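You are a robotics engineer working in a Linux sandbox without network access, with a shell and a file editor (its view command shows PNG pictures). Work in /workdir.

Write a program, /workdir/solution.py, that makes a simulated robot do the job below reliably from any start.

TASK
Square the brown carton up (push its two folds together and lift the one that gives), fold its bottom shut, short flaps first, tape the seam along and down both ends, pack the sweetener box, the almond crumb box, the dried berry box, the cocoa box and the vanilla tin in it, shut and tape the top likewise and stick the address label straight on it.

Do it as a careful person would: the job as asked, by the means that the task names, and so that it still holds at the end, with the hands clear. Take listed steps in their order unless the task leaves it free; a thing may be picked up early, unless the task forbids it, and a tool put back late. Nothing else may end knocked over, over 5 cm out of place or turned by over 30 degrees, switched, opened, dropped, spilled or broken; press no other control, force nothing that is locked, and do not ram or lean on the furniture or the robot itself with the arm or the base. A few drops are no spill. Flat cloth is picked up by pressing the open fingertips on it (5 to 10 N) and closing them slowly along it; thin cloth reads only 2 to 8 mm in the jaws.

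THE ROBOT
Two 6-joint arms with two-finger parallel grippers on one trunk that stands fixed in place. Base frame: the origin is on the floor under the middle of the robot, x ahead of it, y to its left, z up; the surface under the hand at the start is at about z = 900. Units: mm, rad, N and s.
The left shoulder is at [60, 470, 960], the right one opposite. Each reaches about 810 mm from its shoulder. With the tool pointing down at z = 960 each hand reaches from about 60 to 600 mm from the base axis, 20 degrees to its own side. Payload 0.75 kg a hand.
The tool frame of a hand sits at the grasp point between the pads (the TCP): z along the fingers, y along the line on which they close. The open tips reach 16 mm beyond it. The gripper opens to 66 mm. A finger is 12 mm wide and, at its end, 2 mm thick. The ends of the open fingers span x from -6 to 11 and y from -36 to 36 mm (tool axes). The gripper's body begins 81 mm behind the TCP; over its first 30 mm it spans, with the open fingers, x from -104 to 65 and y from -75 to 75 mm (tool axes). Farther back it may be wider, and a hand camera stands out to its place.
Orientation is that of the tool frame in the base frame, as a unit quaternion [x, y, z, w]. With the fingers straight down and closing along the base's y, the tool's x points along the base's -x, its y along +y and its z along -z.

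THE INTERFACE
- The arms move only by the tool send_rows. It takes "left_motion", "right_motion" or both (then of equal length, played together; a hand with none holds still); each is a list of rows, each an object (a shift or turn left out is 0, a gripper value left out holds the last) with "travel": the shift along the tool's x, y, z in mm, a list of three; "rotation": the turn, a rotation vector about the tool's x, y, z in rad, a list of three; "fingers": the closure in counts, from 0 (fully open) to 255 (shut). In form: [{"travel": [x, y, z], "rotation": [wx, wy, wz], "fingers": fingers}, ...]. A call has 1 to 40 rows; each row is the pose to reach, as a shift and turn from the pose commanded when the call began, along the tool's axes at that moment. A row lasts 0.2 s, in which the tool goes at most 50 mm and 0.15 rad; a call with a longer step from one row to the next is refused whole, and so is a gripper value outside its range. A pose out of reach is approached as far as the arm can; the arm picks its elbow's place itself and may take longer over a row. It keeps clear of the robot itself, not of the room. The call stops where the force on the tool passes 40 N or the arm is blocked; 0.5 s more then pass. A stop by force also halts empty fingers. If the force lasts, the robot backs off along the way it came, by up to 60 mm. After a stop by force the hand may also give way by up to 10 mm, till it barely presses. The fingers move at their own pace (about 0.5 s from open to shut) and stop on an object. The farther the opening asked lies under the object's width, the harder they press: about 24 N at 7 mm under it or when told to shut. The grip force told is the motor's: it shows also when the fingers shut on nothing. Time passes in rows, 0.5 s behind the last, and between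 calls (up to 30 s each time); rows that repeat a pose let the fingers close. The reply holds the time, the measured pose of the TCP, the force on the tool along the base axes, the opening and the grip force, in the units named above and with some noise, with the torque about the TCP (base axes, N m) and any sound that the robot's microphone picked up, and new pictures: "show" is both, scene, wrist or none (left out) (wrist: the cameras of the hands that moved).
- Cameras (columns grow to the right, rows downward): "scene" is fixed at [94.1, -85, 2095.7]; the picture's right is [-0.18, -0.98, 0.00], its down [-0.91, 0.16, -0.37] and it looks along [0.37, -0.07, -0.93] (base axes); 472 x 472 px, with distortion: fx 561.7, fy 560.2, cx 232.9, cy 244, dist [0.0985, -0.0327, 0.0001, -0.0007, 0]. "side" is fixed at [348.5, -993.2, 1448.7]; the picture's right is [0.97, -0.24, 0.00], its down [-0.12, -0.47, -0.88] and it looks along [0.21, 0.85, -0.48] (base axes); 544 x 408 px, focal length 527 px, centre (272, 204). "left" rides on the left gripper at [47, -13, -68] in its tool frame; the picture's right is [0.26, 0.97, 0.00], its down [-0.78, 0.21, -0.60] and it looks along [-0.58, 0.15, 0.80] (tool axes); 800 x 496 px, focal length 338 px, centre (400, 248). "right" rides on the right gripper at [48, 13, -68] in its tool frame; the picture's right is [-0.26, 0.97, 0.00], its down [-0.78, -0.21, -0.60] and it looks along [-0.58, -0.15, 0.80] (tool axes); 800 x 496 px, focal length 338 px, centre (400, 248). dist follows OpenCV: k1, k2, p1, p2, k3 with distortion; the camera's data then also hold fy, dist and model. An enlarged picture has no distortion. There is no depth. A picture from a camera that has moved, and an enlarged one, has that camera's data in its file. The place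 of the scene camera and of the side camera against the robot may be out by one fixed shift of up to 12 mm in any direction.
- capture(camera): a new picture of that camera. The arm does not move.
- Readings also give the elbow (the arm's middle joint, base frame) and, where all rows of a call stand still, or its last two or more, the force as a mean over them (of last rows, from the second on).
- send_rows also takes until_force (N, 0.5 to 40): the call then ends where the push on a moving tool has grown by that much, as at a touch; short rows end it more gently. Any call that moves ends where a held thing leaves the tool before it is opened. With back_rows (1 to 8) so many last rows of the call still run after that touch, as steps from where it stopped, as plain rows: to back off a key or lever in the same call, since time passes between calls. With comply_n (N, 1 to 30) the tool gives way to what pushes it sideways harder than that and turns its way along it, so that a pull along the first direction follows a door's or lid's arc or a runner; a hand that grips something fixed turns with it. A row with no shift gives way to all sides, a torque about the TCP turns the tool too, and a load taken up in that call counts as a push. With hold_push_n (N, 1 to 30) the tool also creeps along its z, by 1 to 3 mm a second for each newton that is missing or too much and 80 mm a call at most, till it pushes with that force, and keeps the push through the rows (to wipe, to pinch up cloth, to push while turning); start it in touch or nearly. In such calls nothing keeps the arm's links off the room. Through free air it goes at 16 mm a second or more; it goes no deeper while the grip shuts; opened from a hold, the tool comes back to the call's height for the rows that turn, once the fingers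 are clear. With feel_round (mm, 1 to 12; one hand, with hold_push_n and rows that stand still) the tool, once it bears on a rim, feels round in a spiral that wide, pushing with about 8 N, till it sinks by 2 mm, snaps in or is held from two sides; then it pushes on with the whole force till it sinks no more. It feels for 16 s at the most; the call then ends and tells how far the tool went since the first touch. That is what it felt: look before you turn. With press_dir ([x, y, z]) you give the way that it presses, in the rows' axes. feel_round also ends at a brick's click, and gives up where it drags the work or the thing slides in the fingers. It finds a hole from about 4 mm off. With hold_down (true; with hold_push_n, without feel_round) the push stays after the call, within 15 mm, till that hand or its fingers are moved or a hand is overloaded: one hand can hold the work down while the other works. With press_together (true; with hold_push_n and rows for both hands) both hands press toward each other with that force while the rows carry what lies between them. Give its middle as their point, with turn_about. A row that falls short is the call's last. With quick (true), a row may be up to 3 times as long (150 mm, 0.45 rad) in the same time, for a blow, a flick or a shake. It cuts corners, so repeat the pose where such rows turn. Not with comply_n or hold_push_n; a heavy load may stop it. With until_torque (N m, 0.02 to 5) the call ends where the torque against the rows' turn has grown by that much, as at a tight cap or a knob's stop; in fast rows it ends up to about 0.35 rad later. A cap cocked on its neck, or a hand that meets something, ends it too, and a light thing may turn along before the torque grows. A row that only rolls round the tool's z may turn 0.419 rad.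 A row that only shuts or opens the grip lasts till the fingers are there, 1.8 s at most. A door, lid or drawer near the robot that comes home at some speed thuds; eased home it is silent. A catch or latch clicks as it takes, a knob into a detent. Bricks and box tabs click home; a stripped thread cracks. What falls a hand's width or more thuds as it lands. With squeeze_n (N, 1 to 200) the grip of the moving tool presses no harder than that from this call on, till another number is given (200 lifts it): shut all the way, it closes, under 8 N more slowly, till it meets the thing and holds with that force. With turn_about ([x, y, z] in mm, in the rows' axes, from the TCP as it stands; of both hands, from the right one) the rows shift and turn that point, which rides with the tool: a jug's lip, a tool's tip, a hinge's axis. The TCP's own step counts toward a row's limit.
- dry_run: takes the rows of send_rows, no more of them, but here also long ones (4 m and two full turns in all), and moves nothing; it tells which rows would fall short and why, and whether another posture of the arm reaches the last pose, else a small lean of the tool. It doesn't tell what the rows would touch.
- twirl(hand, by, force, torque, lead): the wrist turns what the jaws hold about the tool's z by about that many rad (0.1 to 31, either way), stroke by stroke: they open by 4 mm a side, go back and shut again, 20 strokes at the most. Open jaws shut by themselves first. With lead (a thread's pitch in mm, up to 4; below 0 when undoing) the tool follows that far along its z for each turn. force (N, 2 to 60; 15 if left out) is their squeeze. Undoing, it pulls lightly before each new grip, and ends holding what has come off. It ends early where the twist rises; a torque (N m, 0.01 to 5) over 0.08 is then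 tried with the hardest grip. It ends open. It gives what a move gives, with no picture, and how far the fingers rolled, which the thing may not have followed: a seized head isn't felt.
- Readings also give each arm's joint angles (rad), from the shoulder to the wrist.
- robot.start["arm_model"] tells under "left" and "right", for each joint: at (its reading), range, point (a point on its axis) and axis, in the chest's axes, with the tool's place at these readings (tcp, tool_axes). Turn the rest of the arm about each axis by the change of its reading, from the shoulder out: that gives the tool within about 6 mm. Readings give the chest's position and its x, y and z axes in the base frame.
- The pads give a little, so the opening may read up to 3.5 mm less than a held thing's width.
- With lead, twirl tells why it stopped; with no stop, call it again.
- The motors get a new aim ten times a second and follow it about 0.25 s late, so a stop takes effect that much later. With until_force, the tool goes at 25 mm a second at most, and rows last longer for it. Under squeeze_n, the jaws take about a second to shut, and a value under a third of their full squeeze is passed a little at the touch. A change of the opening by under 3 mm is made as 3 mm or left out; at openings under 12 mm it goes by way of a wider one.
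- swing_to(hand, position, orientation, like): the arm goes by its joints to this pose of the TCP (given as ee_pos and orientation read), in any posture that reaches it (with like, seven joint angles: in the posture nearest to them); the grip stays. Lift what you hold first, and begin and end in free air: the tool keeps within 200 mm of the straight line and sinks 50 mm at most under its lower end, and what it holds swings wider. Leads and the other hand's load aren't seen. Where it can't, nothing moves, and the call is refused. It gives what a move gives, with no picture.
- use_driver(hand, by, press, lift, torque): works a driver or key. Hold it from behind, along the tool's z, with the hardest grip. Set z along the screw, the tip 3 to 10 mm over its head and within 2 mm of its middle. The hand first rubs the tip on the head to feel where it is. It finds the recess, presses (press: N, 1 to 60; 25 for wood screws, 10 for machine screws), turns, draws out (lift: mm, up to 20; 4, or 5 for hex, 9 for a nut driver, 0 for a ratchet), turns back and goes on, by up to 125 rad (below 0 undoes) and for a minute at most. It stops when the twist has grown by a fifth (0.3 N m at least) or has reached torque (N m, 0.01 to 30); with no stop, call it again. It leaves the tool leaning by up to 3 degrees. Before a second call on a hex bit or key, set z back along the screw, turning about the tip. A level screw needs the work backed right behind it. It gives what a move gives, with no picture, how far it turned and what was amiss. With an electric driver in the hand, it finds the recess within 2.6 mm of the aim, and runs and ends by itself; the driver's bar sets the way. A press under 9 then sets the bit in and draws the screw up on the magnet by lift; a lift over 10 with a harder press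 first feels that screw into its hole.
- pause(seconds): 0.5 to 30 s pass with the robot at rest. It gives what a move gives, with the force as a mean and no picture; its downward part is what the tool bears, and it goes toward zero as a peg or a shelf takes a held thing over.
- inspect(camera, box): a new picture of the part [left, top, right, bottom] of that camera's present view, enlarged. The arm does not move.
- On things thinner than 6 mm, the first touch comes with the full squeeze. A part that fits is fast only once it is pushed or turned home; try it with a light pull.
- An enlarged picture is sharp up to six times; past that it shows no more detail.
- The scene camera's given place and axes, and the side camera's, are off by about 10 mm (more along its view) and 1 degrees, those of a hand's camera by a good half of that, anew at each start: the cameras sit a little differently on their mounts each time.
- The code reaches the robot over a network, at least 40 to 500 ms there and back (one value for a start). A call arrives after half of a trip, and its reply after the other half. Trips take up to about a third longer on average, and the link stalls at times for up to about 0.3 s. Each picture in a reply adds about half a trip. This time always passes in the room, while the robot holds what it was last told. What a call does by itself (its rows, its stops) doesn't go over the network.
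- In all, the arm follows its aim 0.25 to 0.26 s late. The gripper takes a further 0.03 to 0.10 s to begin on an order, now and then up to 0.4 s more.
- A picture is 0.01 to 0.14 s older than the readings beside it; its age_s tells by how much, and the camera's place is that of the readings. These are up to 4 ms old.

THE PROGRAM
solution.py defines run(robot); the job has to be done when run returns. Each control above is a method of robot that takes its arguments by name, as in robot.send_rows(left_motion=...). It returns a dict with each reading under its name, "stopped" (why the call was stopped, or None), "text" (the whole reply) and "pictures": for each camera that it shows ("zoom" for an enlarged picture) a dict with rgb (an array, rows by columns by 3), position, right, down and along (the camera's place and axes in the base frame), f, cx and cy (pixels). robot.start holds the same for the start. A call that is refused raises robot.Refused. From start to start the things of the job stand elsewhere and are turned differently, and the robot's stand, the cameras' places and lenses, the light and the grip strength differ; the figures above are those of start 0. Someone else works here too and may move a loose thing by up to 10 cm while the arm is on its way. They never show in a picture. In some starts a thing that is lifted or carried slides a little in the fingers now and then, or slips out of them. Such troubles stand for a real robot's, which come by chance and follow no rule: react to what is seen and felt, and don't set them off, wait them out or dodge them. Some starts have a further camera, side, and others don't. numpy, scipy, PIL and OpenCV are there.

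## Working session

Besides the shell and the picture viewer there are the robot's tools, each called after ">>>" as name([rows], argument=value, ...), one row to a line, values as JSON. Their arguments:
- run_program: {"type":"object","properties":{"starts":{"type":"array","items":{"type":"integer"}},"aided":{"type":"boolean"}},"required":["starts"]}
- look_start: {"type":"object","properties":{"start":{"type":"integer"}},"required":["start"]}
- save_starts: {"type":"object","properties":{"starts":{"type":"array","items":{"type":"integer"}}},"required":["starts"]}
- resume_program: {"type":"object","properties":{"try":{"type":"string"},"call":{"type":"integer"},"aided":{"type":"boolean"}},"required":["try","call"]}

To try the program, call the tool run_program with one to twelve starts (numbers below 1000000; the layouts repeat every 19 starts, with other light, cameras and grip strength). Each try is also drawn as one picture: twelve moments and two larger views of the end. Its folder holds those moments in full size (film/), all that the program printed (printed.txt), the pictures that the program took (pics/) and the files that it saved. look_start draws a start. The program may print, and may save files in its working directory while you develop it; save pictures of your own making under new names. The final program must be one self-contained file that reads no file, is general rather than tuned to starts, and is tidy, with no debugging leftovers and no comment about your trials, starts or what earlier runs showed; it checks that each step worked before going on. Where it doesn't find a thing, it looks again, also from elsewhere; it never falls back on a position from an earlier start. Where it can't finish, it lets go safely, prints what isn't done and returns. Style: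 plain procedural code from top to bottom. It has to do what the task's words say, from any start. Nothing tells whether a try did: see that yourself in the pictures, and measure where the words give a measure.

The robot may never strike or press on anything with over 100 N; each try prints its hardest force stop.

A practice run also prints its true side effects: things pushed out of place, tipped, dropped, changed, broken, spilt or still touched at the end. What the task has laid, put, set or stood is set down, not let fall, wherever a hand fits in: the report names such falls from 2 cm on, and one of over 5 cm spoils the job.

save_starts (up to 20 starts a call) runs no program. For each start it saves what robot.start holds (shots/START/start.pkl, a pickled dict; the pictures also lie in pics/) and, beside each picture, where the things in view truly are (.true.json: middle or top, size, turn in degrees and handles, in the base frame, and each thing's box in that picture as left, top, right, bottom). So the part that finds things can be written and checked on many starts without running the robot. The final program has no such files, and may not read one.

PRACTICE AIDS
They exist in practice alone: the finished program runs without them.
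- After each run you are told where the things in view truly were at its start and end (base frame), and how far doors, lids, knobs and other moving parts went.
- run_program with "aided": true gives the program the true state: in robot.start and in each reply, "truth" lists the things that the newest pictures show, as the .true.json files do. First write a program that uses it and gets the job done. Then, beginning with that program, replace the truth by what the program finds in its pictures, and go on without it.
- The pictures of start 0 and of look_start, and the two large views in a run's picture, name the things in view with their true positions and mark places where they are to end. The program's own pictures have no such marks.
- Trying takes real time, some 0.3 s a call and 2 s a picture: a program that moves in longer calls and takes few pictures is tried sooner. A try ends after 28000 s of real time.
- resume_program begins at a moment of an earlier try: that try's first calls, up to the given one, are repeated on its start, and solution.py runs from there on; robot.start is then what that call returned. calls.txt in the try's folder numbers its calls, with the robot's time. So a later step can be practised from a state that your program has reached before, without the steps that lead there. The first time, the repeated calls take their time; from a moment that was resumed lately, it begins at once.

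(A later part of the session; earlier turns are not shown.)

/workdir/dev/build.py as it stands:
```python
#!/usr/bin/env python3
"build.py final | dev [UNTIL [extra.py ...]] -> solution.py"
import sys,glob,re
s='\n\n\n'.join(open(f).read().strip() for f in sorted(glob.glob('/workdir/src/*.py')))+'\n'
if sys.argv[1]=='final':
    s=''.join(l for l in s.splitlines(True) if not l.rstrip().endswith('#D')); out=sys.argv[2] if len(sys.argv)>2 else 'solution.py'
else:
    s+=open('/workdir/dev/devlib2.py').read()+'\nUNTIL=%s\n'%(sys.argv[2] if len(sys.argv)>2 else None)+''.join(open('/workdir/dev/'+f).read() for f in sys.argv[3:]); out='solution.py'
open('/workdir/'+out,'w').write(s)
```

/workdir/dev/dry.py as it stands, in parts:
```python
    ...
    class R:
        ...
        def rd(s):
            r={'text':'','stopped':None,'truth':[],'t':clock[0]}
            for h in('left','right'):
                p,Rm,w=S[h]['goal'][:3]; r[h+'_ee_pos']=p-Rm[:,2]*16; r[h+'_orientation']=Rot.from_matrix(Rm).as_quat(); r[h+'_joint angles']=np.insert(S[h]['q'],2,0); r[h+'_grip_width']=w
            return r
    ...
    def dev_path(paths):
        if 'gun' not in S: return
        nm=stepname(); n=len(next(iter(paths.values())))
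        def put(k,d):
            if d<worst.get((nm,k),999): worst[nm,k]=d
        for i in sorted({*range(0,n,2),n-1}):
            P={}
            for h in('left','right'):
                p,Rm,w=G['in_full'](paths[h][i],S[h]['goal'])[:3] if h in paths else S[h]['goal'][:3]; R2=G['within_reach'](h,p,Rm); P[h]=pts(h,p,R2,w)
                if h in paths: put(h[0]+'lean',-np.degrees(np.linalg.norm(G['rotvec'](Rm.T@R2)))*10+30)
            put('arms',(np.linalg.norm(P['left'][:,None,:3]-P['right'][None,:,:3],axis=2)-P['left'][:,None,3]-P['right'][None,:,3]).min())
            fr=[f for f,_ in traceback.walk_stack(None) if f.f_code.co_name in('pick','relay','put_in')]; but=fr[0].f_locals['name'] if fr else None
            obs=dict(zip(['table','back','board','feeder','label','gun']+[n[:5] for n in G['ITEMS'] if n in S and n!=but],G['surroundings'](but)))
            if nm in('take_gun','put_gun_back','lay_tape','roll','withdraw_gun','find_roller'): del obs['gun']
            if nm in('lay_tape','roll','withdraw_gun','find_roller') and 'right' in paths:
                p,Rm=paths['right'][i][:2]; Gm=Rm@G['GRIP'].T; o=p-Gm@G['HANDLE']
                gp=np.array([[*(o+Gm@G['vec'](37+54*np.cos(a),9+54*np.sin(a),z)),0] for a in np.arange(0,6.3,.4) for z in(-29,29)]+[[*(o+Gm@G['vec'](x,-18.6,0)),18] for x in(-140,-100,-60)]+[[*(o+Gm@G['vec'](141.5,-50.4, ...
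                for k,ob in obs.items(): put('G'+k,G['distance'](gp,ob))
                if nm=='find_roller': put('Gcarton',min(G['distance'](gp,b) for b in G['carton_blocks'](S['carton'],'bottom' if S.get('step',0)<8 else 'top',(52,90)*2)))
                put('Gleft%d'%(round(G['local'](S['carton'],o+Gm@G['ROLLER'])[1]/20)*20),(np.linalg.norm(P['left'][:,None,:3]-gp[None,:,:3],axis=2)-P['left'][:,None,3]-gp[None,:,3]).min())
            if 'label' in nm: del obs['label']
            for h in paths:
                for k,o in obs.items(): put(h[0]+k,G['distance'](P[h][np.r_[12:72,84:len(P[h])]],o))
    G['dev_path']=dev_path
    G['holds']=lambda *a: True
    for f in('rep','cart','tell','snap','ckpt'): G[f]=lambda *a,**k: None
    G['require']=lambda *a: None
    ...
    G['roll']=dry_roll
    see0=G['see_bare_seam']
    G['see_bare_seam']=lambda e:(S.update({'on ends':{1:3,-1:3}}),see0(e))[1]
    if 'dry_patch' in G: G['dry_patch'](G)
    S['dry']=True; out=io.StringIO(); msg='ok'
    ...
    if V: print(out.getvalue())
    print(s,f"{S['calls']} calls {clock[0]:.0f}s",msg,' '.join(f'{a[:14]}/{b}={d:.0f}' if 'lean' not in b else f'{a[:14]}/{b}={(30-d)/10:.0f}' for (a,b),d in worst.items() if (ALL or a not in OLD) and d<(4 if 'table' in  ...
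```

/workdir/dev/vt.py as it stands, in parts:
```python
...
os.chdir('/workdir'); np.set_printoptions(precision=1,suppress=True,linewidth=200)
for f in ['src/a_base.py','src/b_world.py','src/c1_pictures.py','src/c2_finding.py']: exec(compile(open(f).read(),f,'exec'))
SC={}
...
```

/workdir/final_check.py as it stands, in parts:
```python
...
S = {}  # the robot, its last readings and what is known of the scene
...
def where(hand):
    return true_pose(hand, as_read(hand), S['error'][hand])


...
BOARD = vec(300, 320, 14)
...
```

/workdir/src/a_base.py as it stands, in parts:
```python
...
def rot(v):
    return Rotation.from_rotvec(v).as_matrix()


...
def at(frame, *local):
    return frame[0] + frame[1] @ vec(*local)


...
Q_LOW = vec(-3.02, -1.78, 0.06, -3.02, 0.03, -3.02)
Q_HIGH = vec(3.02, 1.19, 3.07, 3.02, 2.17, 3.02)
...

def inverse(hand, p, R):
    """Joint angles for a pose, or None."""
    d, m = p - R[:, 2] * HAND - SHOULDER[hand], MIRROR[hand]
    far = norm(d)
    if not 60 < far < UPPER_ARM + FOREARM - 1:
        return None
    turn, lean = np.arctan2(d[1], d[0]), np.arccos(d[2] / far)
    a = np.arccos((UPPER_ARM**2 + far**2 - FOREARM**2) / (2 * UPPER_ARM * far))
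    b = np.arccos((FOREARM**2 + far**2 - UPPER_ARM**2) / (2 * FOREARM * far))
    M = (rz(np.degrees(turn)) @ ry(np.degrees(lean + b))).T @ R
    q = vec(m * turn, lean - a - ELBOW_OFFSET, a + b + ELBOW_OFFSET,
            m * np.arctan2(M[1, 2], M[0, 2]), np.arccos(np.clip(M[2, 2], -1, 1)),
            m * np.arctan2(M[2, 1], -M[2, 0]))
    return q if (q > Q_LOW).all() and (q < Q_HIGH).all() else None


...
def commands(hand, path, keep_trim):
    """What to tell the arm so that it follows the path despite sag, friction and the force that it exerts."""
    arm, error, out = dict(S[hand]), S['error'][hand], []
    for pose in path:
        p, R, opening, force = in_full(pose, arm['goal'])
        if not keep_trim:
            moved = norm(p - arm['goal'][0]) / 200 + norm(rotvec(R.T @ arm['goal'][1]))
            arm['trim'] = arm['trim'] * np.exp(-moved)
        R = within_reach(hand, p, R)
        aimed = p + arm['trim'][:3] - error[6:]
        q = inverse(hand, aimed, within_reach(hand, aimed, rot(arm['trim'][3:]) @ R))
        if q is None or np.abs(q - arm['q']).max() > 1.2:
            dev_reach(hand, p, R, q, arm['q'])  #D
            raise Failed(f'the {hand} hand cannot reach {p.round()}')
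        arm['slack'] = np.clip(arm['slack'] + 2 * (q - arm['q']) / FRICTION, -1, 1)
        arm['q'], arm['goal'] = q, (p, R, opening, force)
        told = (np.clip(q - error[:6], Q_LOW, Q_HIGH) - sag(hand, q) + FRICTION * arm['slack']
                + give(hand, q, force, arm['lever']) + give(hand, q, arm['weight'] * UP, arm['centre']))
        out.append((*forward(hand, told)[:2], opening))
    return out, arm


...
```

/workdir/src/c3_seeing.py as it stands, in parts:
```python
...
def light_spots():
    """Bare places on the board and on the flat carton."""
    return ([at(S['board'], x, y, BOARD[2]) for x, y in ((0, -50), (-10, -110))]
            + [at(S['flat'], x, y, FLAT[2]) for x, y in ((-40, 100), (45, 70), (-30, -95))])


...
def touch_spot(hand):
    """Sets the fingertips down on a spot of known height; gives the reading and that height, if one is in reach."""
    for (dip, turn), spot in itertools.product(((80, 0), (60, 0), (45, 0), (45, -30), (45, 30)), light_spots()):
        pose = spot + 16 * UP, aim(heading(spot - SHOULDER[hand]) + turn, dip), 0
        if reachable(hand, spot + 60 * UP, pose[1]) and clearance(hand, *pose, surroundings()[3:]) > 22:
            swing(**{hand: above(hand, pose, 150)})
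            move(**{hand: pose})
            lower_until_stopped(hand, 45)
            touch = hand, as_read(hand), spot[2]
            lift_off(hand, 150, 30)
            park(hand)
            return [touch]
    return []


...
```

```bash
cd /workdir; rm -f /dev/../final_check.py 2>/dev/null; python3 - <<'E'
s=open('dev/dry.py').read()
s=s.replace("p,Rm,w=S[h]['goal'][:3]; r[h+'_ee_pos']=p-Rm[:,2]*16; r[h+'_orientation']=Rot.from_matrix(Rm).as_quat(); r[h+'_joint angles']=np.insert(S[h]['q'],2,0); r[h+'_grip_width']=w",
"q=S[h]['q']-S['error'][h][:6]; p,Rm=G['forward'](h,q)[:2]; w=S[h]['goal'][2]; r[h+'_ee_pos']=p-Rm[:,2]*16; r[h+'_orientation']=Rot.from_matrix(Rm).as_quat(); r[h+'_joint angles']=np.insert(q,2,0); r[h+'_grip_width']=w")
s=s.replace("        if 'gun' not in S: return","        if 'vanilla tin' not in S and 'carton' not in S: return")
s=s.replace("S.get('step',0)<8","S.get('step',0)<5")
s=s.replace("    G['holds']=lambda *a: True\n","""    G['holds']=G['holds_item']=G['still_there']=lambda *a: True
    vec,ff=G['vec'],G['flat_frame']; made=[]
    def item(n): t=tr[n]; return ff(*t['centre'][:2],G['wrap'](t['yaw']+90,180),t['centre'][2]-G['ITEMS'][n][0][2]/2)
    def find(what,finder,centre,radius,reach,view=None):
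        clock[0]+=1+3*(what=='carton'); caller=sys._getframe(1); L_=caller.f_locals
        if what=='flat carton':
            t=tr['brown carton']; return G['nudged'](L_['expected'],0,-177.5,0) if L_.get('expected') else G['nudged'](ff(*t['centre'][:2],t['yaw']+90),0,105-177.5,0)
        if what=='board': i=item('sweetener box'); return G['at'](i,-90,45,-14),i[1]
        if what=='label': t=tr['address label']; return ff(*centre[:2],L_['straight']) if 'straight' in L_ else ff(*t['centre'][:2],t['yaw']+90,989)
        if what=='tape gun': t=tr['red tape gun']; return ff(*t['centre'][:2],t['yaw'],929)
        if what=='carton':
            a=L_['angles'].copy()
            if caller.f_back.f_code.co_name=='see_long_flap': a[::2]=np.where(a[::2]==50,52,a[::2])
            return *S['carton'],a
        return S.get(what) or item(what)
    def fit(si,to):
        g=np.random.default_rng(s+int(os.environ.get('SEED',0)))
        for h in('left','right'): S['error'][h]=g.normal(0,1,9)*G['ARM_DOUBT']
        made.append((len(si),len(to)))
    G.update(find=find,look=lambda *a:{},look_by_hand=lambda *a:{},fit_errors=fit,find_counter_edge=lambda *a:330 if c[0]>590 else 280,find_fingertips=lambda *a:0,pixels=lambda *a:0,
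        find_gun=lambda *a:0,find_item_ahead=lambda *a:0,bottom_is_up=lambda:False,find_held_gun=lambda v,g:g,find_held_label=lambda v,g:g,dev_found=lambda *a:0,dev_show=lambda *a:0,rel=lambda *a:0)
    G['SC'].update({'held label':1,'numbers':0})
""")
s=s.replace("""    see0=G['see_bare_seam']
    G['see_bare_seam']=lambda e:(S.update({'on ends':{1:3,-1:3}}),see0(e))[1]
""","""    G['see_bare_seam']=lambda e:(S.update({'on ends':{1:3,-1:3}}),[])[1]
""")
s=s.replace("""print(s,f"{S['calls']} calls""","""print(s,made[-1:],f"{S['calls']} calls""")
open('dev/dry.py','w').write(s)
E
python3 dev/build.py dev; (python3 dev/dry.py 0 1 2 3 4 5 6 7 > /tmp/d1.txt 2>&1 &  python3 dev/dry.py 8 9 10 11 12 14 15 > /tmp/d2.txt 2>&1; wait); cat /tmp/d1.txt /tmp/d2.txt | cut -c1-700
```

```text
0 [(16, 1)] 523 calls 1725s ok touch_spot/rtable=4 crease_short_f/rlean=10 roll/Gleft40=18 roll/Gleft60=10 roll/Gleft80=11 roll/Gleft100=18 roll/Gleft120=21 roll/Gleft140=21 withdraw_gun/rlean=21 withdraw_gun/Gleft120=21 splay_long_fla/llean=11 pick/lalmon=8 relay/llean=11 pick/rlean=10 peel_label/lfeeder=7
1 [(16, 1)] 504 calls 1672s ok touch_spot/rtable=4 lift_off/arms=6 crease_long_fl/llean=10 roll/Gleft40=18 roll/Gleft60=10 roll/Gleft80=11 roll/Gleft100=18 roll/Gleft120=21 roll/Gleft140=20 withdraw_gun/rlean=13 withdraw_gun/Gleft120=21 splay_long_fla/llean=15 pick/llean=8 pick/lalmon=8 relay/llean=12 pick/rlean=10 peel_label/lfeeder=7
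2 [(16, 1)] 509 calls 1683s ok touch_spot/rtable=4 crease_long_fl/llean=10 roll/Gleft40=18 roll/Gleft60=10 roll/Gleft80=11 roll/Gleft100=18 roll/Gleft120=21 roll/Gleft140=20 withdraw_gun/rlean=13 withdraw_gun/Gleft120=21 splay_long_fla/llean=15 pick/llean=8 pick/lalmon=8 relay/llean=12 pick/rlean=10 peel_label/lfeeder=7
3 [(16, 1)] 523 calls 1729s ok touch_spot/rtable=4 crease_short_f/rlean=10 roll/Gleft40=18 roll/Gleft60=10 roll/Gleft80=11 roll/Gleft100=18 roll/Gleft120=21 roll/Gleft140=21 withdraw_gun/rlean=21 withdraw_gun/Gleft120=21 splay_long_fla/llean=11 pick/lalmon=8 relay/llean=11 pick/rlean=10 peel_label/lfeeder=7
4 [(16, 1)] 211 calls 744s FAIL Failed('the right hand cannot reach [ 317. -223. 1025.]')
     open_top: splay_long_flaps()
     splay_long_flaps: move(speed=6, spin=4, **together(bending(angles, 7, 0, min(6, k * 10 / 3))
     REACH right [ 317.5 -222.9 1025.2] [ 73.8  46.1 -49.3] 247 from [ 1.  -0.5  2.5 -1.1  0.5  2.8] to [ 1.  -0.5  2.5 -1.2  0.4  2.9] touch_spot/rtable=4 crease_short_f/rlean=10 roll/Gleft40=18 roll/Gleft60=10 roll/Gleft80=11 roll/Gleft100=18 roll/Gleft140=21 withdraw_gun/rlean=21 withdraw_gun/Gleft120=21
5 [(16, 1)] 507 calls 1679s ok touch_spot/rtable=4 crease_long_fl/llean=10 roll/Gleft40=18 roll/Gleft60=10 roll/Gleft80=11 roll/Gleft100=18 roll/Gleft120=21 roll/Gleft140=20 withdraw_gun/rlean=13 withdraw_gun/Gleft120=21 splay_long_fla/llean=15 pick/llean=8 pick/lalmon=8 relay/llean=12 pick/rlean=10 peel_label/lfeeder=7
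6 [(16, 2)] 536 calls 1765s ok touch_spot/lboard=-3 lift_off/lboard=1 touch_spot/rtable=4 roll/Gleft40=18 roll/Gleft60=10 roll/Gleft80=11 roll/Gleft100=18 roll/Gleft120=22 withdraw_gun/rlean=17 withdraw_gun/Gleft120=21 relay/llean=10 pick/rlean=8 peel_label/lfeeder=7
7 [(16, 1)] 521 calls 1713s ok touch_spot/rtable=4 crease_long_fl/llean=10 roll/Gleft40=18 roll/Gleft60=10 roll/Gleft80=11 roll/Gleft100=18 roll/Gleft120=21 roll/Gleft140=20 withdraw_gun/rlean=13 withdraw_gun/Gleft120=21 splay_long_fla/llean=15 pick/llean=8 pick/lalmon=8 relay/llean=12 pick/rlean=10 peel_label/lfeeder=7
8 [(16, 1)] 497 calls 1640s ok touch_spot/rtable=4 crease_long_fl/llean=14 hold_far_flap/llean=10 roll/Gleft40=17 roll/Gleft60=9 roll/Gleft80=11 roll/Gleft100=17 roll/Gleft120=16 roll/Gleft140=17 withdraw_gun/rlean=12 withdraw_gun/Gleft120=20 splay_long_fla/llean=19 pick/rlean=10 peel_label/lfeeder=7
9 [(16, 1)] 516 calls 1703s ok touch_spot/rtable=4 crease_long_fl/llean=10 roll/Gleft40=18 roll/Gleft60=10 roll/Gleft80=11 roll/Gleft100=18 roll/Gleft120=21 roll/Gleft140=20 withdraw_gun/rlean=13 withdraw_gun/Gleft120=21 splay_long_fla/llean=15 pick/llean=8 pick/lalmon=8 relay/llean=12 pick/rlean=10 peel_label/lfeeder=7
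10 [(16, 2)] 526 calls 1733s ok touch_spot/lboard=-3 lift_off/lboard=1 touch_spot/rtable=4 roll/Gleft40=18 roll/Gleft60=10 roll/Gleft80=11 roll/Gleft100=18 roll/Gleft120=22 withdraw_gun/rlean=17 withdraw_gun/Gleft120=21 pick/llean=8 relay/llean=8 peel_label/lfeeder=7
11 [(16, 2)] 532 calls 1740s ok touch_spot/lboard=-3 lift_off/lboard=1 touch_spot/rtable=4 roll/Gleft40=18 roll/Gleft60=10 roll/Gleft80=11 roll/Gleft100=18 roll/Gleft120=22 withdraw_gun/rlean=17 withdraw_gun/Gleft120=21 pick/llean=8 relay/llean=8 peel_label/lfeeder=7
12 [(16, 2)] 537 calls 1765s ok touch_spot/lboard=-3 lift_off/lboard=1 touch_spot/rtable=4 roll/Gleft40=18 roll/Gleft60=10 roll/Gleft80=11 roll/Gleft100=18 roll/Gleft120=22 withdraw_gun/rlean=17 withdraw_gun/Gleft120=21 pick/llean=8 relay/llean=8 peel_label/lfeeder=7
14 [(16, 2)] 522 calls 1726s ok touch_spot/lboard=-3 lift_off/lboard=1 touch_spot/rtable=4 roll/Gleft40=18 roll/Gleft60=10 roll/Gleft80=11 roll/Gleft100=18 roll/Gleft120=22 withdraw_gun/rlean=17 withdraw_gun/Gleft120=21 pick/llean=8 relay/llean=8 peel_label/lfeeder=7
15 [(16, 1)] 511 calls 1690s ok touch_spot/rtable=4 crease_long_fl/llean=10 roll/Gleft40=18 roll/Gleft60=10 roll/Gleft80=11 roll/Gleft100=18 roll/Gleft120=21 roll/Gleft140=20 withdraw_gun/rlean=13 withdraw_gun/Gleft120=21 splay_long_fla/llean=15 pick/llean=8 pick/lalmon=8 relay/llean=12 pick/rlean=10 peel_label/lfeeder=7
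```

```bash
cd /workdir; cat > dev/ed.py <<'E'
def edit(p,*pairs):
    p='/workdir/src/'+p if '/' not in p else '/workdir/'+p
    s=open(p).read()
    for a,b in pairs:
        assert a in s,(p,a)
        s=s.replace(a,b)
    open(p,'w').write(s)
E
python3 - <<'E'
exec(open('dev/ed.py').read())
edit('a_base.py',('''def inverse(hand, p, R):
    """Joint angles for a pose, or None."""''','''def inverse(hand, p, R, beyond=0):
    """Joint angles for a pose, or None if they lie beyond their ranges by more than that."""'''),
("    return q if (q > Q_LOW).all() and (q < Q_HIGH).all() else None","    return q if (q > Q_LOW - beyond).all() and (q < Q_HIGH + beyond).all() else None"),
("rot(arm['trim'][3:]) @ R))\n","rot(arm['trim'][3:]) @ R), vec(.02, .02, .02, .1, .05, .11))\n"))
edit('c3_seeing.py',('''    for (dip, turn), spot in itertools.product(((80, 0), (60, 0), (45, 0), (45, -30), (45, 30)), light_spots()):
''','''    spots = light_spots() + [at(S['board'], x, y, BOARD[2]) for x in range(0, -131, -26) for y in range(-135, 136, 27)]
    for (dip, turn), spot in itertools.product(((80, 0), (60, 0), (45, 0), (45, -30), (45, 30)), spots):
'''))
E
python3 dev/build.py dev; (SEED=0 python3 dev/dry.py 4 1 8  > /tmp/d1.txt 2>&1 &  SEED=50 python3 dev/dry.py 0 3 4 6 7 > /tmp/d2.txt 2>&1; wait); cat /tmp/d1.txt /tmp/d2.txt | cut -c1-200
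```

```text
4 [(16, 2)] 528 calls 1741s ok touch_spot/lboard=-3 lift_off/lboard=1 touch_spot/rtable=4 crease_short_f/rlean=10 roll/Gleft40=18 roll/Gleft60=10 roll/Gleft80=11 roll/Gleft100=18 roll/Gleft120=22 roll
1 [(16, 2)] 509 calls 1688s ok touch_spot/lboard=-3 lift_off/arms=6 lift_off/lboard=1 touch_spot/rtable=4 crease_long_fl/llean=10 roll/Gleft40=18 roll/Gleft60=10 roll/Gleft80=11 roll/Gleft100=18 roll/
8 [(16, 2)] 502 calls 1656s ok touch_spot/lboard=-3 touch_spot/llabel=10 lift_off/lboard=1 touch_spot/rtable=4 crease_long_fl/llean=14 hold_far_flap/llean=10 roll/Gleft40=17 roll/Gleft60=9 roll/Gleft8
0 [(16, 2)] 528 calls 1741s ok touch_spot/lboard=-3 lift_off/lboard=1 touch_spot/rtable=4 crease_short_f/rlean=10 roll/Gleft40=18 roll/Gleft60=10 roll/Gleft80=11 roll/Gleft100=18 roll/Gleft120=21 roll
3 [(16, 2)] 528 calls 1744s ok touch_spot/lboard=-3 lift_off/lboard=1 touch_spot/rtable=4 crease_short_f/rlean=10 roll/Gleft40=18 roll/Gleft60=10 roll/Gleft80=11 roll/Gleft100=18 roll/Gleft120=21 roll
4 [(16, 2)] 528 calls 1741s ok touch_spot/lboard=-3 lift_off/lboard=1 touch_spot/rtable=4 crease_short_f/rlean=10 roll/Gleft40=18 roll/Gleft60=10 roll/Gleft80=11 roll/Gleft100=18 roll/Gleft120=21 roll
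6 [(16, 2)] 536 calls 1760s ok touch_spot/lboard=-3 lift_off/lboard=1 touch_spot/rtable=4 roll/Gleft40=18 roll/Gleft60=10 roll/Gleft80=11 roll/Gleft100=18 roll/Gleft120=22 withdraw_gun/rlean=17 withdr
7 [(16, 2)] 527 calls 1734s ok touch_spot/lboard=-3 lift_off/lboard=1 touch_spot/rtable=4 crease_long_fl/llean=10 roll/Gleft40=18 roll/Gleft60=10 roll/Gleft80=11 roll/Gleft100=18 roll/Gleft120=21 roll
```

```bash
cd /workdir; ls runs | tail -2; python3 dev/build.py dev 0; tail -3 solution.py
```

```text
088_start27
088_start29
    print('host',os.uname()[1],os.cpu_count())

UNTIL=0
```

>>> run_program(starts=[38,39,40,41,42,43,44,45,46,48,50,51], aided=true)

```text
start 38: the program ran to its end; ended at 120 s after 63 calls; force stops 0; side effects: none; picture: runs/089_start38/film.png
truly, at the start (base frame, mm): brown carton middle [514.0, -238.0, 902.0], turned -83.0 degrees; sweetener box middle [610.0, 70.0, 932.0], turned -90.0 degrees; brown carton inside top [473.0, -243.0, 976.0], turned -83.0 degrees; almond crumb box middle [610.0, -10.0, 932.0], turned -90.0 degrees; dried berry box middle [435.0, 125.0, 931.0], turned -90.0 degrees; cocoa box middle [435.0, 215.0, 931.0], turned -90.0 degrees; vanilla tin middle [450.0, 30.0, 934.0], turned -90.0 degrees; address label middle [571.0, 200.0, 989.0], turned -90.0 degrees; brown carton left bottom flap middle [430.0, -216.0, 908.0], turned to 0.0 degrees (shut 90.0, open 0.0); brown carton front bottom flap middle [430.0, -248.0, 902.0], turned to 0.0 degrees (shut 90.0, open 0.0); brown carton left wall middle [511.0, -206.0, 908.0], turned to 2.0 degrees (shut 90.0, open 0.0); brown carton back bottom flap middle [447.0, -392.0, 911.0], turned to 0.0 degrees (shut 90.0, open 0.0); brown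 carton left top flap middle [591.0, -197.0, 908.0], turned to 0.0 degrees (shut 90.0, open 0.0); pastry board middle [520.0, 115.0, 907.0], turned -90.0 degrees; brown carton front top flap middle [599.0, -228.0, 902.0], turned to 0.0 degrees (shut 90.0, open 0.0); brown carton right bottom flap middle [455.0, -424.0, 904.0], turned to -0.0 degrees (shut 90.0, open 0.0)
truly, at the end (base frame, mm): brown carton middle [515.0, -238.0, 902.0], turned -83.0 degrees; sweetener box middle [610.0, 70.0, 932.0], turned -90.0 degrees; brown carton inside top [473.0, -243.0, 976.0], turned -83.0 degrees; almond crumb box middle [610.0, -10.0, 932.0], turned -90.0 degrees; dried berry box middle [435.0, 125.0, 931.0], turned -90.0 degrees; cocoa box middle [435.0, 215.0, 931.0], turned -90.0 degrees; vanilla tin middle [450.0, 30.0, 934.0], turned -90.0 degrees; address label middle [571.0, 200.0, 989.0], turned -90.0 degrees; brown carton right bottom flap middle [455.0, -424.0, 904.0], turned to -0.0 degrees (shut 90.0, open 0.0); brown carton back bottom flap middle [447.0, -392.0, 911.0], turned to 0.0 degrees (shut 90.0, open 0.0); red tape gun middle [518.0, -576.0, 929.0], turned -4.0 degrees
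truly, parts that move: brown carton left bottom flap turns from 90 (shut) to 0 (open) degrees: 0 at the start, 0 to 0 on the way, 0 at the end; brown carton front bottom flap turns from 90 (shut) to 0 (open) degrees: 0 at the start, 0 to 0.1 on the way, 0.1 at the end; brown carton left wall turns from 90 (shut) to 0 (open) degrees: 2 at the start, 2 to 2 on the way, 2 at the end; brown carton back bottom flap turns from 90 (shut) to 0 (open) degrees: 0 at the start, 0 to 0 on the way, 0 at the end; brown carton left top flap turns from 90 (shut) to 0 (open) degrees: 0 at the start, 0 to 0 on the way, 0 at the end; brown carton front top flap turns from 90 (shut) to 0 (open) degrees: 0 at the start, 0 to 0 on the way, 0 at the end; brown carton right bottom flap turns from 90 (shut) to 0 (open) degrees: -0 at the start, -0 to -0 on the way, -0 at the end; top baking drawer slides from 0 (shut) to 380 (open) mm: 0 at the start, 0 to 0 on the way, 0 at the end

start 39: the program ran to its end; ended at 129 s after 63 calls; force stops 0; side effects: none; picture: runs/089_start39/film.png
truly, at the start (base frame, mm): brown carton middle [464.0, -244.0, 902.0], turned -109.0 degrees; sweetener box middle [560.0, 20.0, 932.0], turned -90.0 degrees; brown carton inside top [424.0, -230.0, 976.0], turned -109.0 degrees; almond crumb box middle [560.0, -60.0, 932.0], turned -90.0 degrees; dried berry box middle [385.0, 75.0, 931.0], turned -90.0 degrees; cocoa box middle [385.0, 165.0, 931.0], turned -90.0 degrees; vanilla tin middle [400.0, -20.0, 934.0], turned -90.0 degrees; address label middle [521.0, 150.0, 989.0], turned -90.0 degrees; brown carton left bottom flap middle [398.0, -187.0, 908.0], turned to 0.0 degrees (shut 90.0, open 0.0); brown carton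 front bottom flap middle [383.0, -216.0, 902.0], turned to 0.0 degrees (shut 90.0, open 0.0); brown carton back bottom flap middle [336.0, -353.0, 911.0], turned to 0.0 degrees (shut 90.0, open 0.0); brown carton left wall middle [474.0, -213.0, 908.0], turned to 2.0 degrees (shut 90.0, open 0.0); brown carton right bottom flap middle [329.0, -385.0, 904.0], turned to -0.0 degrees (shut 90.0, open 0.0); brown carton back wall middle [416.0, -381.0, 911.0], turned to 178.0 degrees (shut 90.0, open 0.0); brown carton right wall middle [405.0, -412.0, 904.0], turned to 2.0 degrees (shut 90.0, open 0.0); brown carton left top flap middle [551.0, -240.0, 908.0], turned to 0.0 degrees (shut 90.0, open 0.0)
truly, at the end (base frame, mm): brown carton middle [464.0, -244.0, 902.0], turned -109.0 degrees; sweetener box middle [560.0, 20.0, 932.0], turned -90.0 degrees; brown carton inside top [424.0, -230.0, 976.0], turned -109.0 degrees; almond crumb box middle [560.0, -60.0, 932.0], turned -90.0 degrees; dried berry box middle [385.0, 75.0, 931.0], turned -90.0 degrees; cocoa box middle [385.0, 165.0, 931.0], turned -90.0 degrees; vanilla tin middle [400.0, -20.0, 934.0], turned -90.0 degrees; address label middle [521.0, 150.0, 989.0], turned -90.0 degrees; brown carton right bottom flap middle [329.0, -385.0, 904.0], turned to -0.0 degrees (shut 90.0, open 0.0); brown carton back bottom flap middle [336.0, -353.0, 911.0], turned to 0.0 degrees (shut 90.0, open 0.0); brown carton right wall middle [406.0, -412.0, 904.0], turned to 2.0 degrees (shut 90.0, open 0.0); brown carton back wall middle [417.0, -381.0, 911.0], turned to 178.0 degrees (shut 90.0, open 0.0); red tape gun middle [464.0, -630.0, 929.0], turned 4.0 degrees; brown carton right top flap middle [483.0, -438.0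, 904.0], turned to -0.0 degrees (shut 90.0, open 0.0); brown carton back top flap middle [497.0, -408.0, 911.0], turned to 0.0 degrees (shut 90.0, open 0.0)
truly, parts that move: brown carton left bottom flap turns from 90 (shut) to 0 (open) degrees: 0 at the start, 0 to 0.3 on the way, 0.3 at the end; brown carton front bottom flap turns from 90 (shut) to 0 (open) degrees: 0 at the start, 0 to 0.1 on the way, 0.1 at the end; brown carton back bottom flap turns from 90 (shut) to 0 (open) degrees: 0 at the start, 0 to 0 on the way, 0 at the end; brown carton left wall turns from 90 (shut) to 0 (open) degrees: 2 at the start, 2 to 2 on the way, 2 at the end; brown carton right bottom flap turns from 90 (shut) to 0 (open) degrees: -0 at the start, -0 to -0 on the way, -0 at the end; brown carton back wall turns from 90 (shut) to 0 (open) degrees: 178 at the start, 178 to 178 on the way, 178 at the end; brown carton right wall turns from 90 (shut) to 0 (open) degrees: 2 at the start, 2 to 2 on the way, 2 at the end; brown carton left top flap turns from 90 (shut) to 0 (open) degrees: 0 at the start, 0 to 0 on the way, 0 at the end

start 40: the program ran to its end; ended at 115 s after 61 calls; force stops 0; side effects: none; picture: runs/089_start40/film.png
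truly, at the start (base frame, mm): brown carton middle [493.0, -273.0, 902.0], turned -87.0 degrees; sweetener box middle [560.0, 20.0, 932.0], turned -90.0 degrees; brown carton inside top [451.0, -274.0, 976.0], turned -87.0 degrees; almond crumb box middle [560.0, -60.0, 932.0], turned -90.0 degrees; dried berry box middle [385.0, 75.0, 931.0], turned -90.0 degrees; cocoa box middle [385.0, 165.0, 931.0], turned -90.0 degrees; vanilla tin middle [400.0, -20.0, 934.0], turned -90.0 degrees; address label middle [521.0, 150.0, 989.0], turned -90.0 degrees; brown carton left bottom flap middle [410.0, -244.0, 908.0], turned to 0.0 degrees (shut 90.0, open 0.0); brown carton front bottom flap middle [408.0, -276.0, 902.0], turned to 0.0 degrees (shut 90.0, open 0.0); brown carton left wall middle [491.0, -240.0, 908.0], turned to 2.0 degrees (shut 90.0, open 0.0); beater middle [656.0, 659.0, 1045.0], turned 1.0 degrees; back left ring key middle [644.0, 459.0, 903.0], slid to -0.0 (shut 0.0, open 2.0); front left ring key middle [644.0, 485.0, 903.0], slid to -0.0 (shut 0.0, open 2.0); front right ring key middle [644.0, 433.0, 903.0], slid to -0.0 (shut 0.0, open 2.0); back right ring key middle [644.0, 407.0, 903.0], slid to -0.0 (shut 0.0, open 2.0)
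truly, at the end (base frame, mm): brown carton middle [494.0, -272.0, 902.0], turned -88.0 degrees; sweetener box middle [560.0, 20.0, 932.0], turned -90.0 degrees; brown carton inside top [452.0, -274.0, 976.0], turned -88.0 degrees; almond crumb box middle [560.0, -60.0, 932.0], turned -90.0 degrees; dried berry box middle [385.0, 75.0, 931.0], turned -90.0 degrees; cocoa box middle [385.0, 165.0, 931.0], turned -90.0 degrees; vanilla tin middle [400.0, -20.0, 934.0], turned -90.0 degrees; address label middle [521.0, 150.0, 989.0], turned -90.0 degrees; brown carton right bottom flap middle [420.0, -453.0, 904.0], turned to -0.0 degrees (shut 90.0, open 0.0); brown carton back bottom flap middle [415.0, -420.0, 911.0], turned to 0.0 degrees (shut 90.0, open 0.0); red tape gun middle [456.0, -642.0, 929.0], turned 1.0 degrees; brown carton right wall middle [501.0, -450.0, 904.0], turned to 2.0 degrees (shut 90.0, open 0.0); brown carton back wall middle [500.0, -417.0, 911.0], turned to 178.0 degrees (shut 90.0, open 0.0); brown carton front bottom flap middle [409.0, -276.0, 902.0], turned to 0.1 degrees (shut 90.0, open 0.0)
truly, parts that move: brown carton left bottom flap turns from 90 (shut) to 0 (open) degrees: 0 at the start, 0 to 0.3 on the way, 0.3 at the end; brown carton front bottom flap turns from 90 (shut) to 0 (open) degrees: 0 at the start, 0 to 0.1 on the way, 0.1 at the end; brown carton left wall turns from 90 (shut) to 0 (open) degrees: 2 at the start, 2 to 2 on the way, 2 at the end; back left ring key slides from 0 (shut) to 2 (open) mm: -0 at the start, -0 to -0 on the way, -0 at the end; front left ring key slides from 0 (shut) to 2 (open) mm: -0 at the start, -0 to -0 on the way, -0 at the end; front right ring key slides from 0 (shut) to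 2 (open) mm: -0 at the start, -0 to -0 on the way, -0 at the end; back right ring key slides from 0 (shut) to 2 (open) mm: -0 at the start, -0 to -0 on the way, -0 at the end; brown carton right bottom flap turns from 90 (shut) to 0 (open) degrees: -0 at the start, -0 to -0 on the way, -0 at the end

start 41: the program ran to its end; ended at 117 s after 60 calls; force stops 0; side effects: none; picture: runs/089_start41/film.png
truly, at the start (base frame, mm): brown carton middle [523.0, -230.0, 902.0], turned -78.0 degrees; sweetener box middle [610.0, 70.0, 932.0], turned -90.0 degrees; brown carton inside top [482.0, -238.0, 976.0], turned -78.0 degrees; almond crumb box middle [610.0, -10.0, 932.0], turned -90.0 degrees; dried berry box middle [435.0, 125.0, 931.0], turned -90.0 degrees; cocoa box middle [435.0, 215.0, 931.0], turned -90.0 degrees; vanilla tin middle [450.0, 30.0, 934.0], turned -90.0 degrees; address label middle [571.0, 200.0, 989.0], turned -90.0 degrees; brown carton left bottom flap middle [437.0, -214.0, 908.0], turned to 0.0 degrees (shut 90.0, open 0.0); brown carton front bottom flap middle [439.0, -247.0, 902.0], turned to 0.0 degrees (shut 90.0, open 0.0); brown carton left wall middle [516.0, -198.0, 908.0], turned to 2.0 degrees (shut 90.0, open 0.0); brown carton left top flap middle [596.0, -181.0, 908.0], turned to 0.0 degrees (shut 90.0, open 0.0); brown carton back bottom flap middle [468.0, -389.0, 911.0], turned to 0.0 degrees (shut 90.0, open 0.0); pastry board middle [520.0, 115.0, 907.0], turned -90.0 degrees; brown carton front top flap middle [606.0, -213.0, 902.0], turned to 0.0 degrees (shut 90.0, open 0.0); brown carton right bottom flap middle [479.0, -420.0, 904.0], turned to -0.0 degrees (shut 90.0, open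 0.0)
truly, at the end (base frame, mm): brown carton middle [523.0, -229.0, 902.0], turned -79.0 degrees; sweetener box middle [610.0, 70.0, 932.0], turned -90.0 degrees; brown carton inside top [482.0, -238.0, 976.0], turned -79.0 degrees; almond crumb box middle [610.0, -10.0, 932.0], turned -90.0 degrees; dried berry box middle [435.0, 125.0, 931.0], turned -90.0 degrees; cocoa box middle [435.0, 215.0, 931.0], turned -90.0 degrees; vanilla tin middle [450.0, 30.0, 934.0], turned -90.0 degrees; address label middle [571.0, 200.0, 989.0], turned -90.0 degrees; brown carton right bottom flap middle [479.0, -419.0, 904.0], turned to -0.0 degrees (shut 90.0, open 0.0); brown carton back bottom flap middle [469.0, -388.0, 911.0], turned to 0.0 degrees (shut 90.0, open 0.0); red tape gun middle [514.0, -587.0, 929.0], turned -1.0 degrees
truly, parts that move: brown carton left bottom flap turns from 90 (shut) to 0 (open) degrees: 0 at the start, 0 to 0.3 on the way, 0.3 at the end; brown carton front bottom flap turns from 90 (shut) to 0 (open) degrees: 0 at the start, 0 to 0 on the way, 0 at the end; brown carton left wall turns from 90 (shut) to 0 (open) degrees: 2 at the start, 2 to 2 on the way, 2 at the end; brown carton left top flap turns from 90 (shut) to 0 (open) degrees: 0 at the start, 0 to 0 on the way, 0 at the end; brown carton back bottom flap turns from 90 (shut) to 0 (open) degrees: 0 at the start, 0 to 0 on the way, 0 at the end; brown carton front top flap turns from 90 (shut) to 0 (open) degrees: 0 at the start, 0 to 0 on the way, 0 at the end; brown carton right bottom flap turns from 90 (shut) to 0 (open) degrees: -0 at the start, -0 to -0 on the way, -0 at the end; brown carton back wall turns from 90 (shut) to 0 (open) degrees: 178 at the start,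 178 to 178 on the way, 178 at the end

start 42: the program ran to its end; ended at 119 s after 65 calls; force stops 0; side effects: none; picture: runs/089_start42/film.png
truly, at the start (base frame, mm): brown carton middle [504.0, -224.0, 902.0], turned -106.0 degrees; sweetener box middle [610.0, 70.0, 932.0], turned -90.0 degrees; brown carton inside top [464.0, -212.0, 976.0], turned -106.0 degrees; almond crumb box middle [610.0, -10.0, 932.0], turned -90.0 degrees; dried berry box middle [435.0, 125.0, 931.0], turned -90.0 degrees; cocoa box middle [435.0, 215.0, 931.0], turned -90.0 degrees; vanilla tin middle [450.0, 30.0, 934.0], turned -90.0 degrees; address label middle [571.0, 200.0, 989.0], turned -90.0 degrees; brown carton front bottom flap middle [422.0, -200.0, 902.0], turned to 0.0 degrees (shut 90.0, open 0.0); brown carton left bottom flap middle [435.0, -170.0, 908.0], turned to 0.0 degrees (shut 90.0, open 0.0); brown carton back bottom flap middle [382.0, -340.0, 911.0], turned to 0.0 degrees (shut 90.0, open 0.0); brown carton right bottom flap middle [377.0, -372.0, 904.0], turned to -0.0 degrees (shut 90.0, open 0.0); brown carton left wall middle [513.0, -192.0, 908.0], turned to 2.0 degrees (shut 90.0, open 0.0); brown carton back wall middle [464.0, -363.0, 911.0], turned to 178.0 degrees (shut 90.0, open 0.0); brown carton right wall middle [455.0, -395.0, 904.0], turned to 2.0 degrees (shut 90.0, open 0.0); brown carton left top flap middle [591.0, -215.0, 908.0], turned to 0.0 degrees (shut 90.0, open 0.0)
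truly, at the end (base frame, mm): brown carton middle [504.0, -224.0, 902.0], turned -106.0 degrees; sweetener box middle [610.0, 70.0, 932.0], turned -90.0 degrees; brown carton inside top [464.0, -212.0, 976.0], turned -106.0 degrees; almond crumb box middle [610.0, -10.0, 932.0], turned -90.0 degrees; dried berry box middle [435.0, 125.0, 931.0], turned -90.0 degrees; cocoa box middle [435.0, 215.0, 931.0], turned -90.0 degrees; vanilla tin middle [450.0, 30.0, 934.0], turned -90.0 degrees; address label middle [571.0, 200.0, 989.0], turned -90.0 degrees; brown carton right bottom flap middle [377.0, -372.0, 904.0], turned to -0.0 degrees (shut 90.0, open 0.0); brown carton back bottom flap middle [382.0, -340.0, 911.0], turned to 0.0 degrees (shut 90.0, open 0.0); brown carton right wall middle [455.0, -395.0, 904.0], turned to 2.0 degrees (shut 90.0, open 0.0); brown carton back wall middle [464.0, -363.0, 911.0], turned to 178.0 degrees (shut 90.0, open 0.0); red tape gun middle [521.0, -577.0, 929.0], turned -2.0 degrees; brown carton right top flap middle [533.0, -417.0, 904.0], turned to -0.0 degrees (shut 90.0, open 0.0)
truly, parts that move: brown carton front bottom flap turns from 90 (shut) to 0 (open) degrees: 0 at the start, 0 to 0.1 on the way, 0.1 at the end; brown carton left bottom flap turns from 90 (shut) to 0 (open) degrees: 0 at the start, 0 to 0 on the way, 0 at the end; brown carton back bottom flap turns from 90 (shut) to 0 (open) degrees: 0 at the start, 0 to 0 on the way, 0 at the end; brown carton right bottom flap turns from 90 (shut) to 0 (open) degrees: -0 at the start, -0 to -0 on the way, -0 at the end; brown carton left wall turns from 90 (shut) to 0 (open) degrees: 2 at the start, 2 to 2 on the way, 2 at the end; brown carton back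 wall turns from 90 (shut) to 0 (open) degrees: 178 at the start, 178 to 178 on the way, 178 at the end; brown carton right wall turns from 90 (shut) to 0 (open) degrees: 2 at the start, 2 to 2 on the way, 2 at the end; brown carton left top flap turns from 90 (shut) to 0 (open) degrees: 0 at the start, 0 to 0 on the way, 0 at the end

start 43: the program ran to its end; ended at 114 s after 63 calls; force stops 0; side effects: none; picture: runs/089_start43/film.png
truly, at the start (base frame, mm): brown carton middle [482.0, -299.0, 902.0], turned -89.0 degrees; sweetener box middle [560.0, 20.0, 932.0], turned -90.0 degrees; brown carton inside top [440.0, -300.0, 976.0], turned -89.0 degrees; almond crumb box middle [560.0, -60.0, 932.0], turned -90.0 degrees; dried berry box middle [385.0, 75.0, 931.0], turned -90.0 degrees; cocoa box middle [385.0, 165.0, 931.0], turned -90.0 degrees; vanilla tin middle [400.0, -20.0, 934.0], turned -90.0 degrees; address label middle [521.0, 150.0, 989.0], turned -90.0 degrees; brown carton left bottom flap middle [401.0, -267.0, 908.0], turned to 0.0 degrees (shut 90.0, open 0.0); brown carton front bottom flap middle [397.0, -300.0, 902.0], turned to 0.0 degrees (shut 90.0, open 0.0); brown carton left wall middle [482.0, -266.0, 908.0], turned to 2.0 degrees (shut 90.0, open 0.0); brown carton back bottom flap middle [399.0, -445.0, 911.0], turned to 0.0 degrees (shut 90.0, open 0.0); brown carton left top flap middle [563.0, -265.0, 908.0], turned to 0.0 degrees (shut 90.0, open 0.0); brown carton front top flap middle [567.0, -298.0, 902.0], turned to 0.0 degrees (shut 90.0, open 0.0); brown carton back wall middle [485.0, -444.0, 911.0], turned to 178.0 degrees (shut 90.0, open 0.0); pastry board middle [470.0, 65.0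, 907.0], turned -90.0 degrees
truly, at the end (base frame, mm): brown carton middle [483.0, -298.0, 902.0], turned -89.0 degrees; sweetener box middle [560.0, 20.0, 932.0], turned -90.0 degrees; brown carton inside top [441.0, -299.0, 976.0], turned -89.0 degrees; almond crumb box middle [560.0, -60.0, 932.0], turned -90.0 degrees; dried berry box middle [385.0, 75.0, 931.0], turned -90.0 degrees; cocoa box middle [385.0, 165.0, 931.0], turned -90.0 degrees; vanilla tin middle [400.0, -20.0, 934.0], turned -90.0 degrees; address label middle [521.0, 150.0, 989.0], turned -90.0 degrees; brown carton right bottom flap middle [404.0, -477.0, 904.0], turned to -0.0 degrees (shut 90.0, open 0.0); brown carton back bottom flap middle [400.0, -444.0, 911.0], turned to 0.0 degrees (shut 90.0, open 0.0); red tape gun middle [452.0, -662.0, 929.0], turned 1.0 degrees; brown carton back wall middle [485.0, -443.0, 911.0], turned to 178.0 degrees (shut 90.0, open 0.0); brown carton front bottom flap middle [398.0, -300.0, 902.0], turned to 0.0 degrees (shut 90.0, open 0.0); brown carton left bottom flap middle [401.0, -267.0, 908.0], turned to 0.3 degrees (shut 90.0, open 0.0)
truly, parts that move: brown carton left bottom flap turns from 90 (shut) to 0 (open) degrees: 0 at the start, 0 to 0.3 on the way, 0.3 at the end; brown carton front bottom flap turns from 90 (shut) to 0 (open) degrees: 0 at the start, 0 to 0 on the way, 0 at the end; brown carton left wall turns from 90 (shut) to 0 (open) degrees: 2 at the start, 2 to 2 on the way, 2 at the end; brown carton back bottom flap turns from 90 (shut) to 0 (open) degrees: 0 at the start, 0 to 0 on the way, 0 at the end; brown carton left top flap turns from 90 (shut) to 0 (open) degrees: 0 at the start, 0 to 0 on the way, 0 at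 the end; brown carton front top flap turns from 90 (shut) to 0 (open) degrees: 0 at the start, 0 to 0 on the way, 0 at the end; brown carton back wall turns from 90 (shut) to 0 (open) degrees: 178 at the start, 178 to 178 on the way, 178 at the end; kitchen scale tare button slides from 0 (shut) to 2 (open) mm: -0 at the start, -0 to -0 on the way, -0 at the end

start 44: the program ran to its end; ended at 138 s after 66 calls; force stops 0; side effects: none; picture: runs/089_start44/film.png
truly, at the start (base frame, mm): brown carton middle [412.0, -75.0, 902.0], turned -95.0 degrees; sweetener box middle [560.0, 220.0, 932.0], turned -90.0 degrees; brown carton inside top [370.0, -71.0, 976.0], turned -95.0 degrees; almond crumb box middle [560.0, 140.0, 932.0], turned -90.0 degrees; dried berry box middle [385.0, 275.0, 931.0], turned -90.0 degrees; cocoa box middle [385.0, 365.0, 931.0], turned -90.0 degrees; vanilla tin middle [400.0, 180.0, 934.0], turned -90.0 degrees; address label middle [521.0, 350.0, 989.0], turned -90.0 degrees; brown carton left bottom flap middle [334.0, -35.0, 908.0], turned to 0.0 degrees (shut 90.0, open 0.0); brown carton front bottom flap middle [328.0, -68.0, 902.0], turned to 0.0 degrees (shut 90.0, open 0.0); brown carton left wall middle [415.0, -43.0, 908.0], turned to 2.0 degrees (shut 90.0, open 0.0); brown carton back bottom flap middle [315.0, -212.0, 911.0], turned to 0.0 degrees (shut 90.0, open 0.0); pastry board middle [470.0, 265.0, 907.0], turned -90.0 degrees; brown carton right bottom flap middle [316.0, -245.0, 904.0], turned to -0.0 degrees (shut 90.0, open 0.0); brown carton back wall middle [400.0, -219.0, 911.0], turned to 178.0 degrees (shut 90.0, open 0.0); label feeder middle [547.0, 350.0, 951.0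], turned -90.0 degrees
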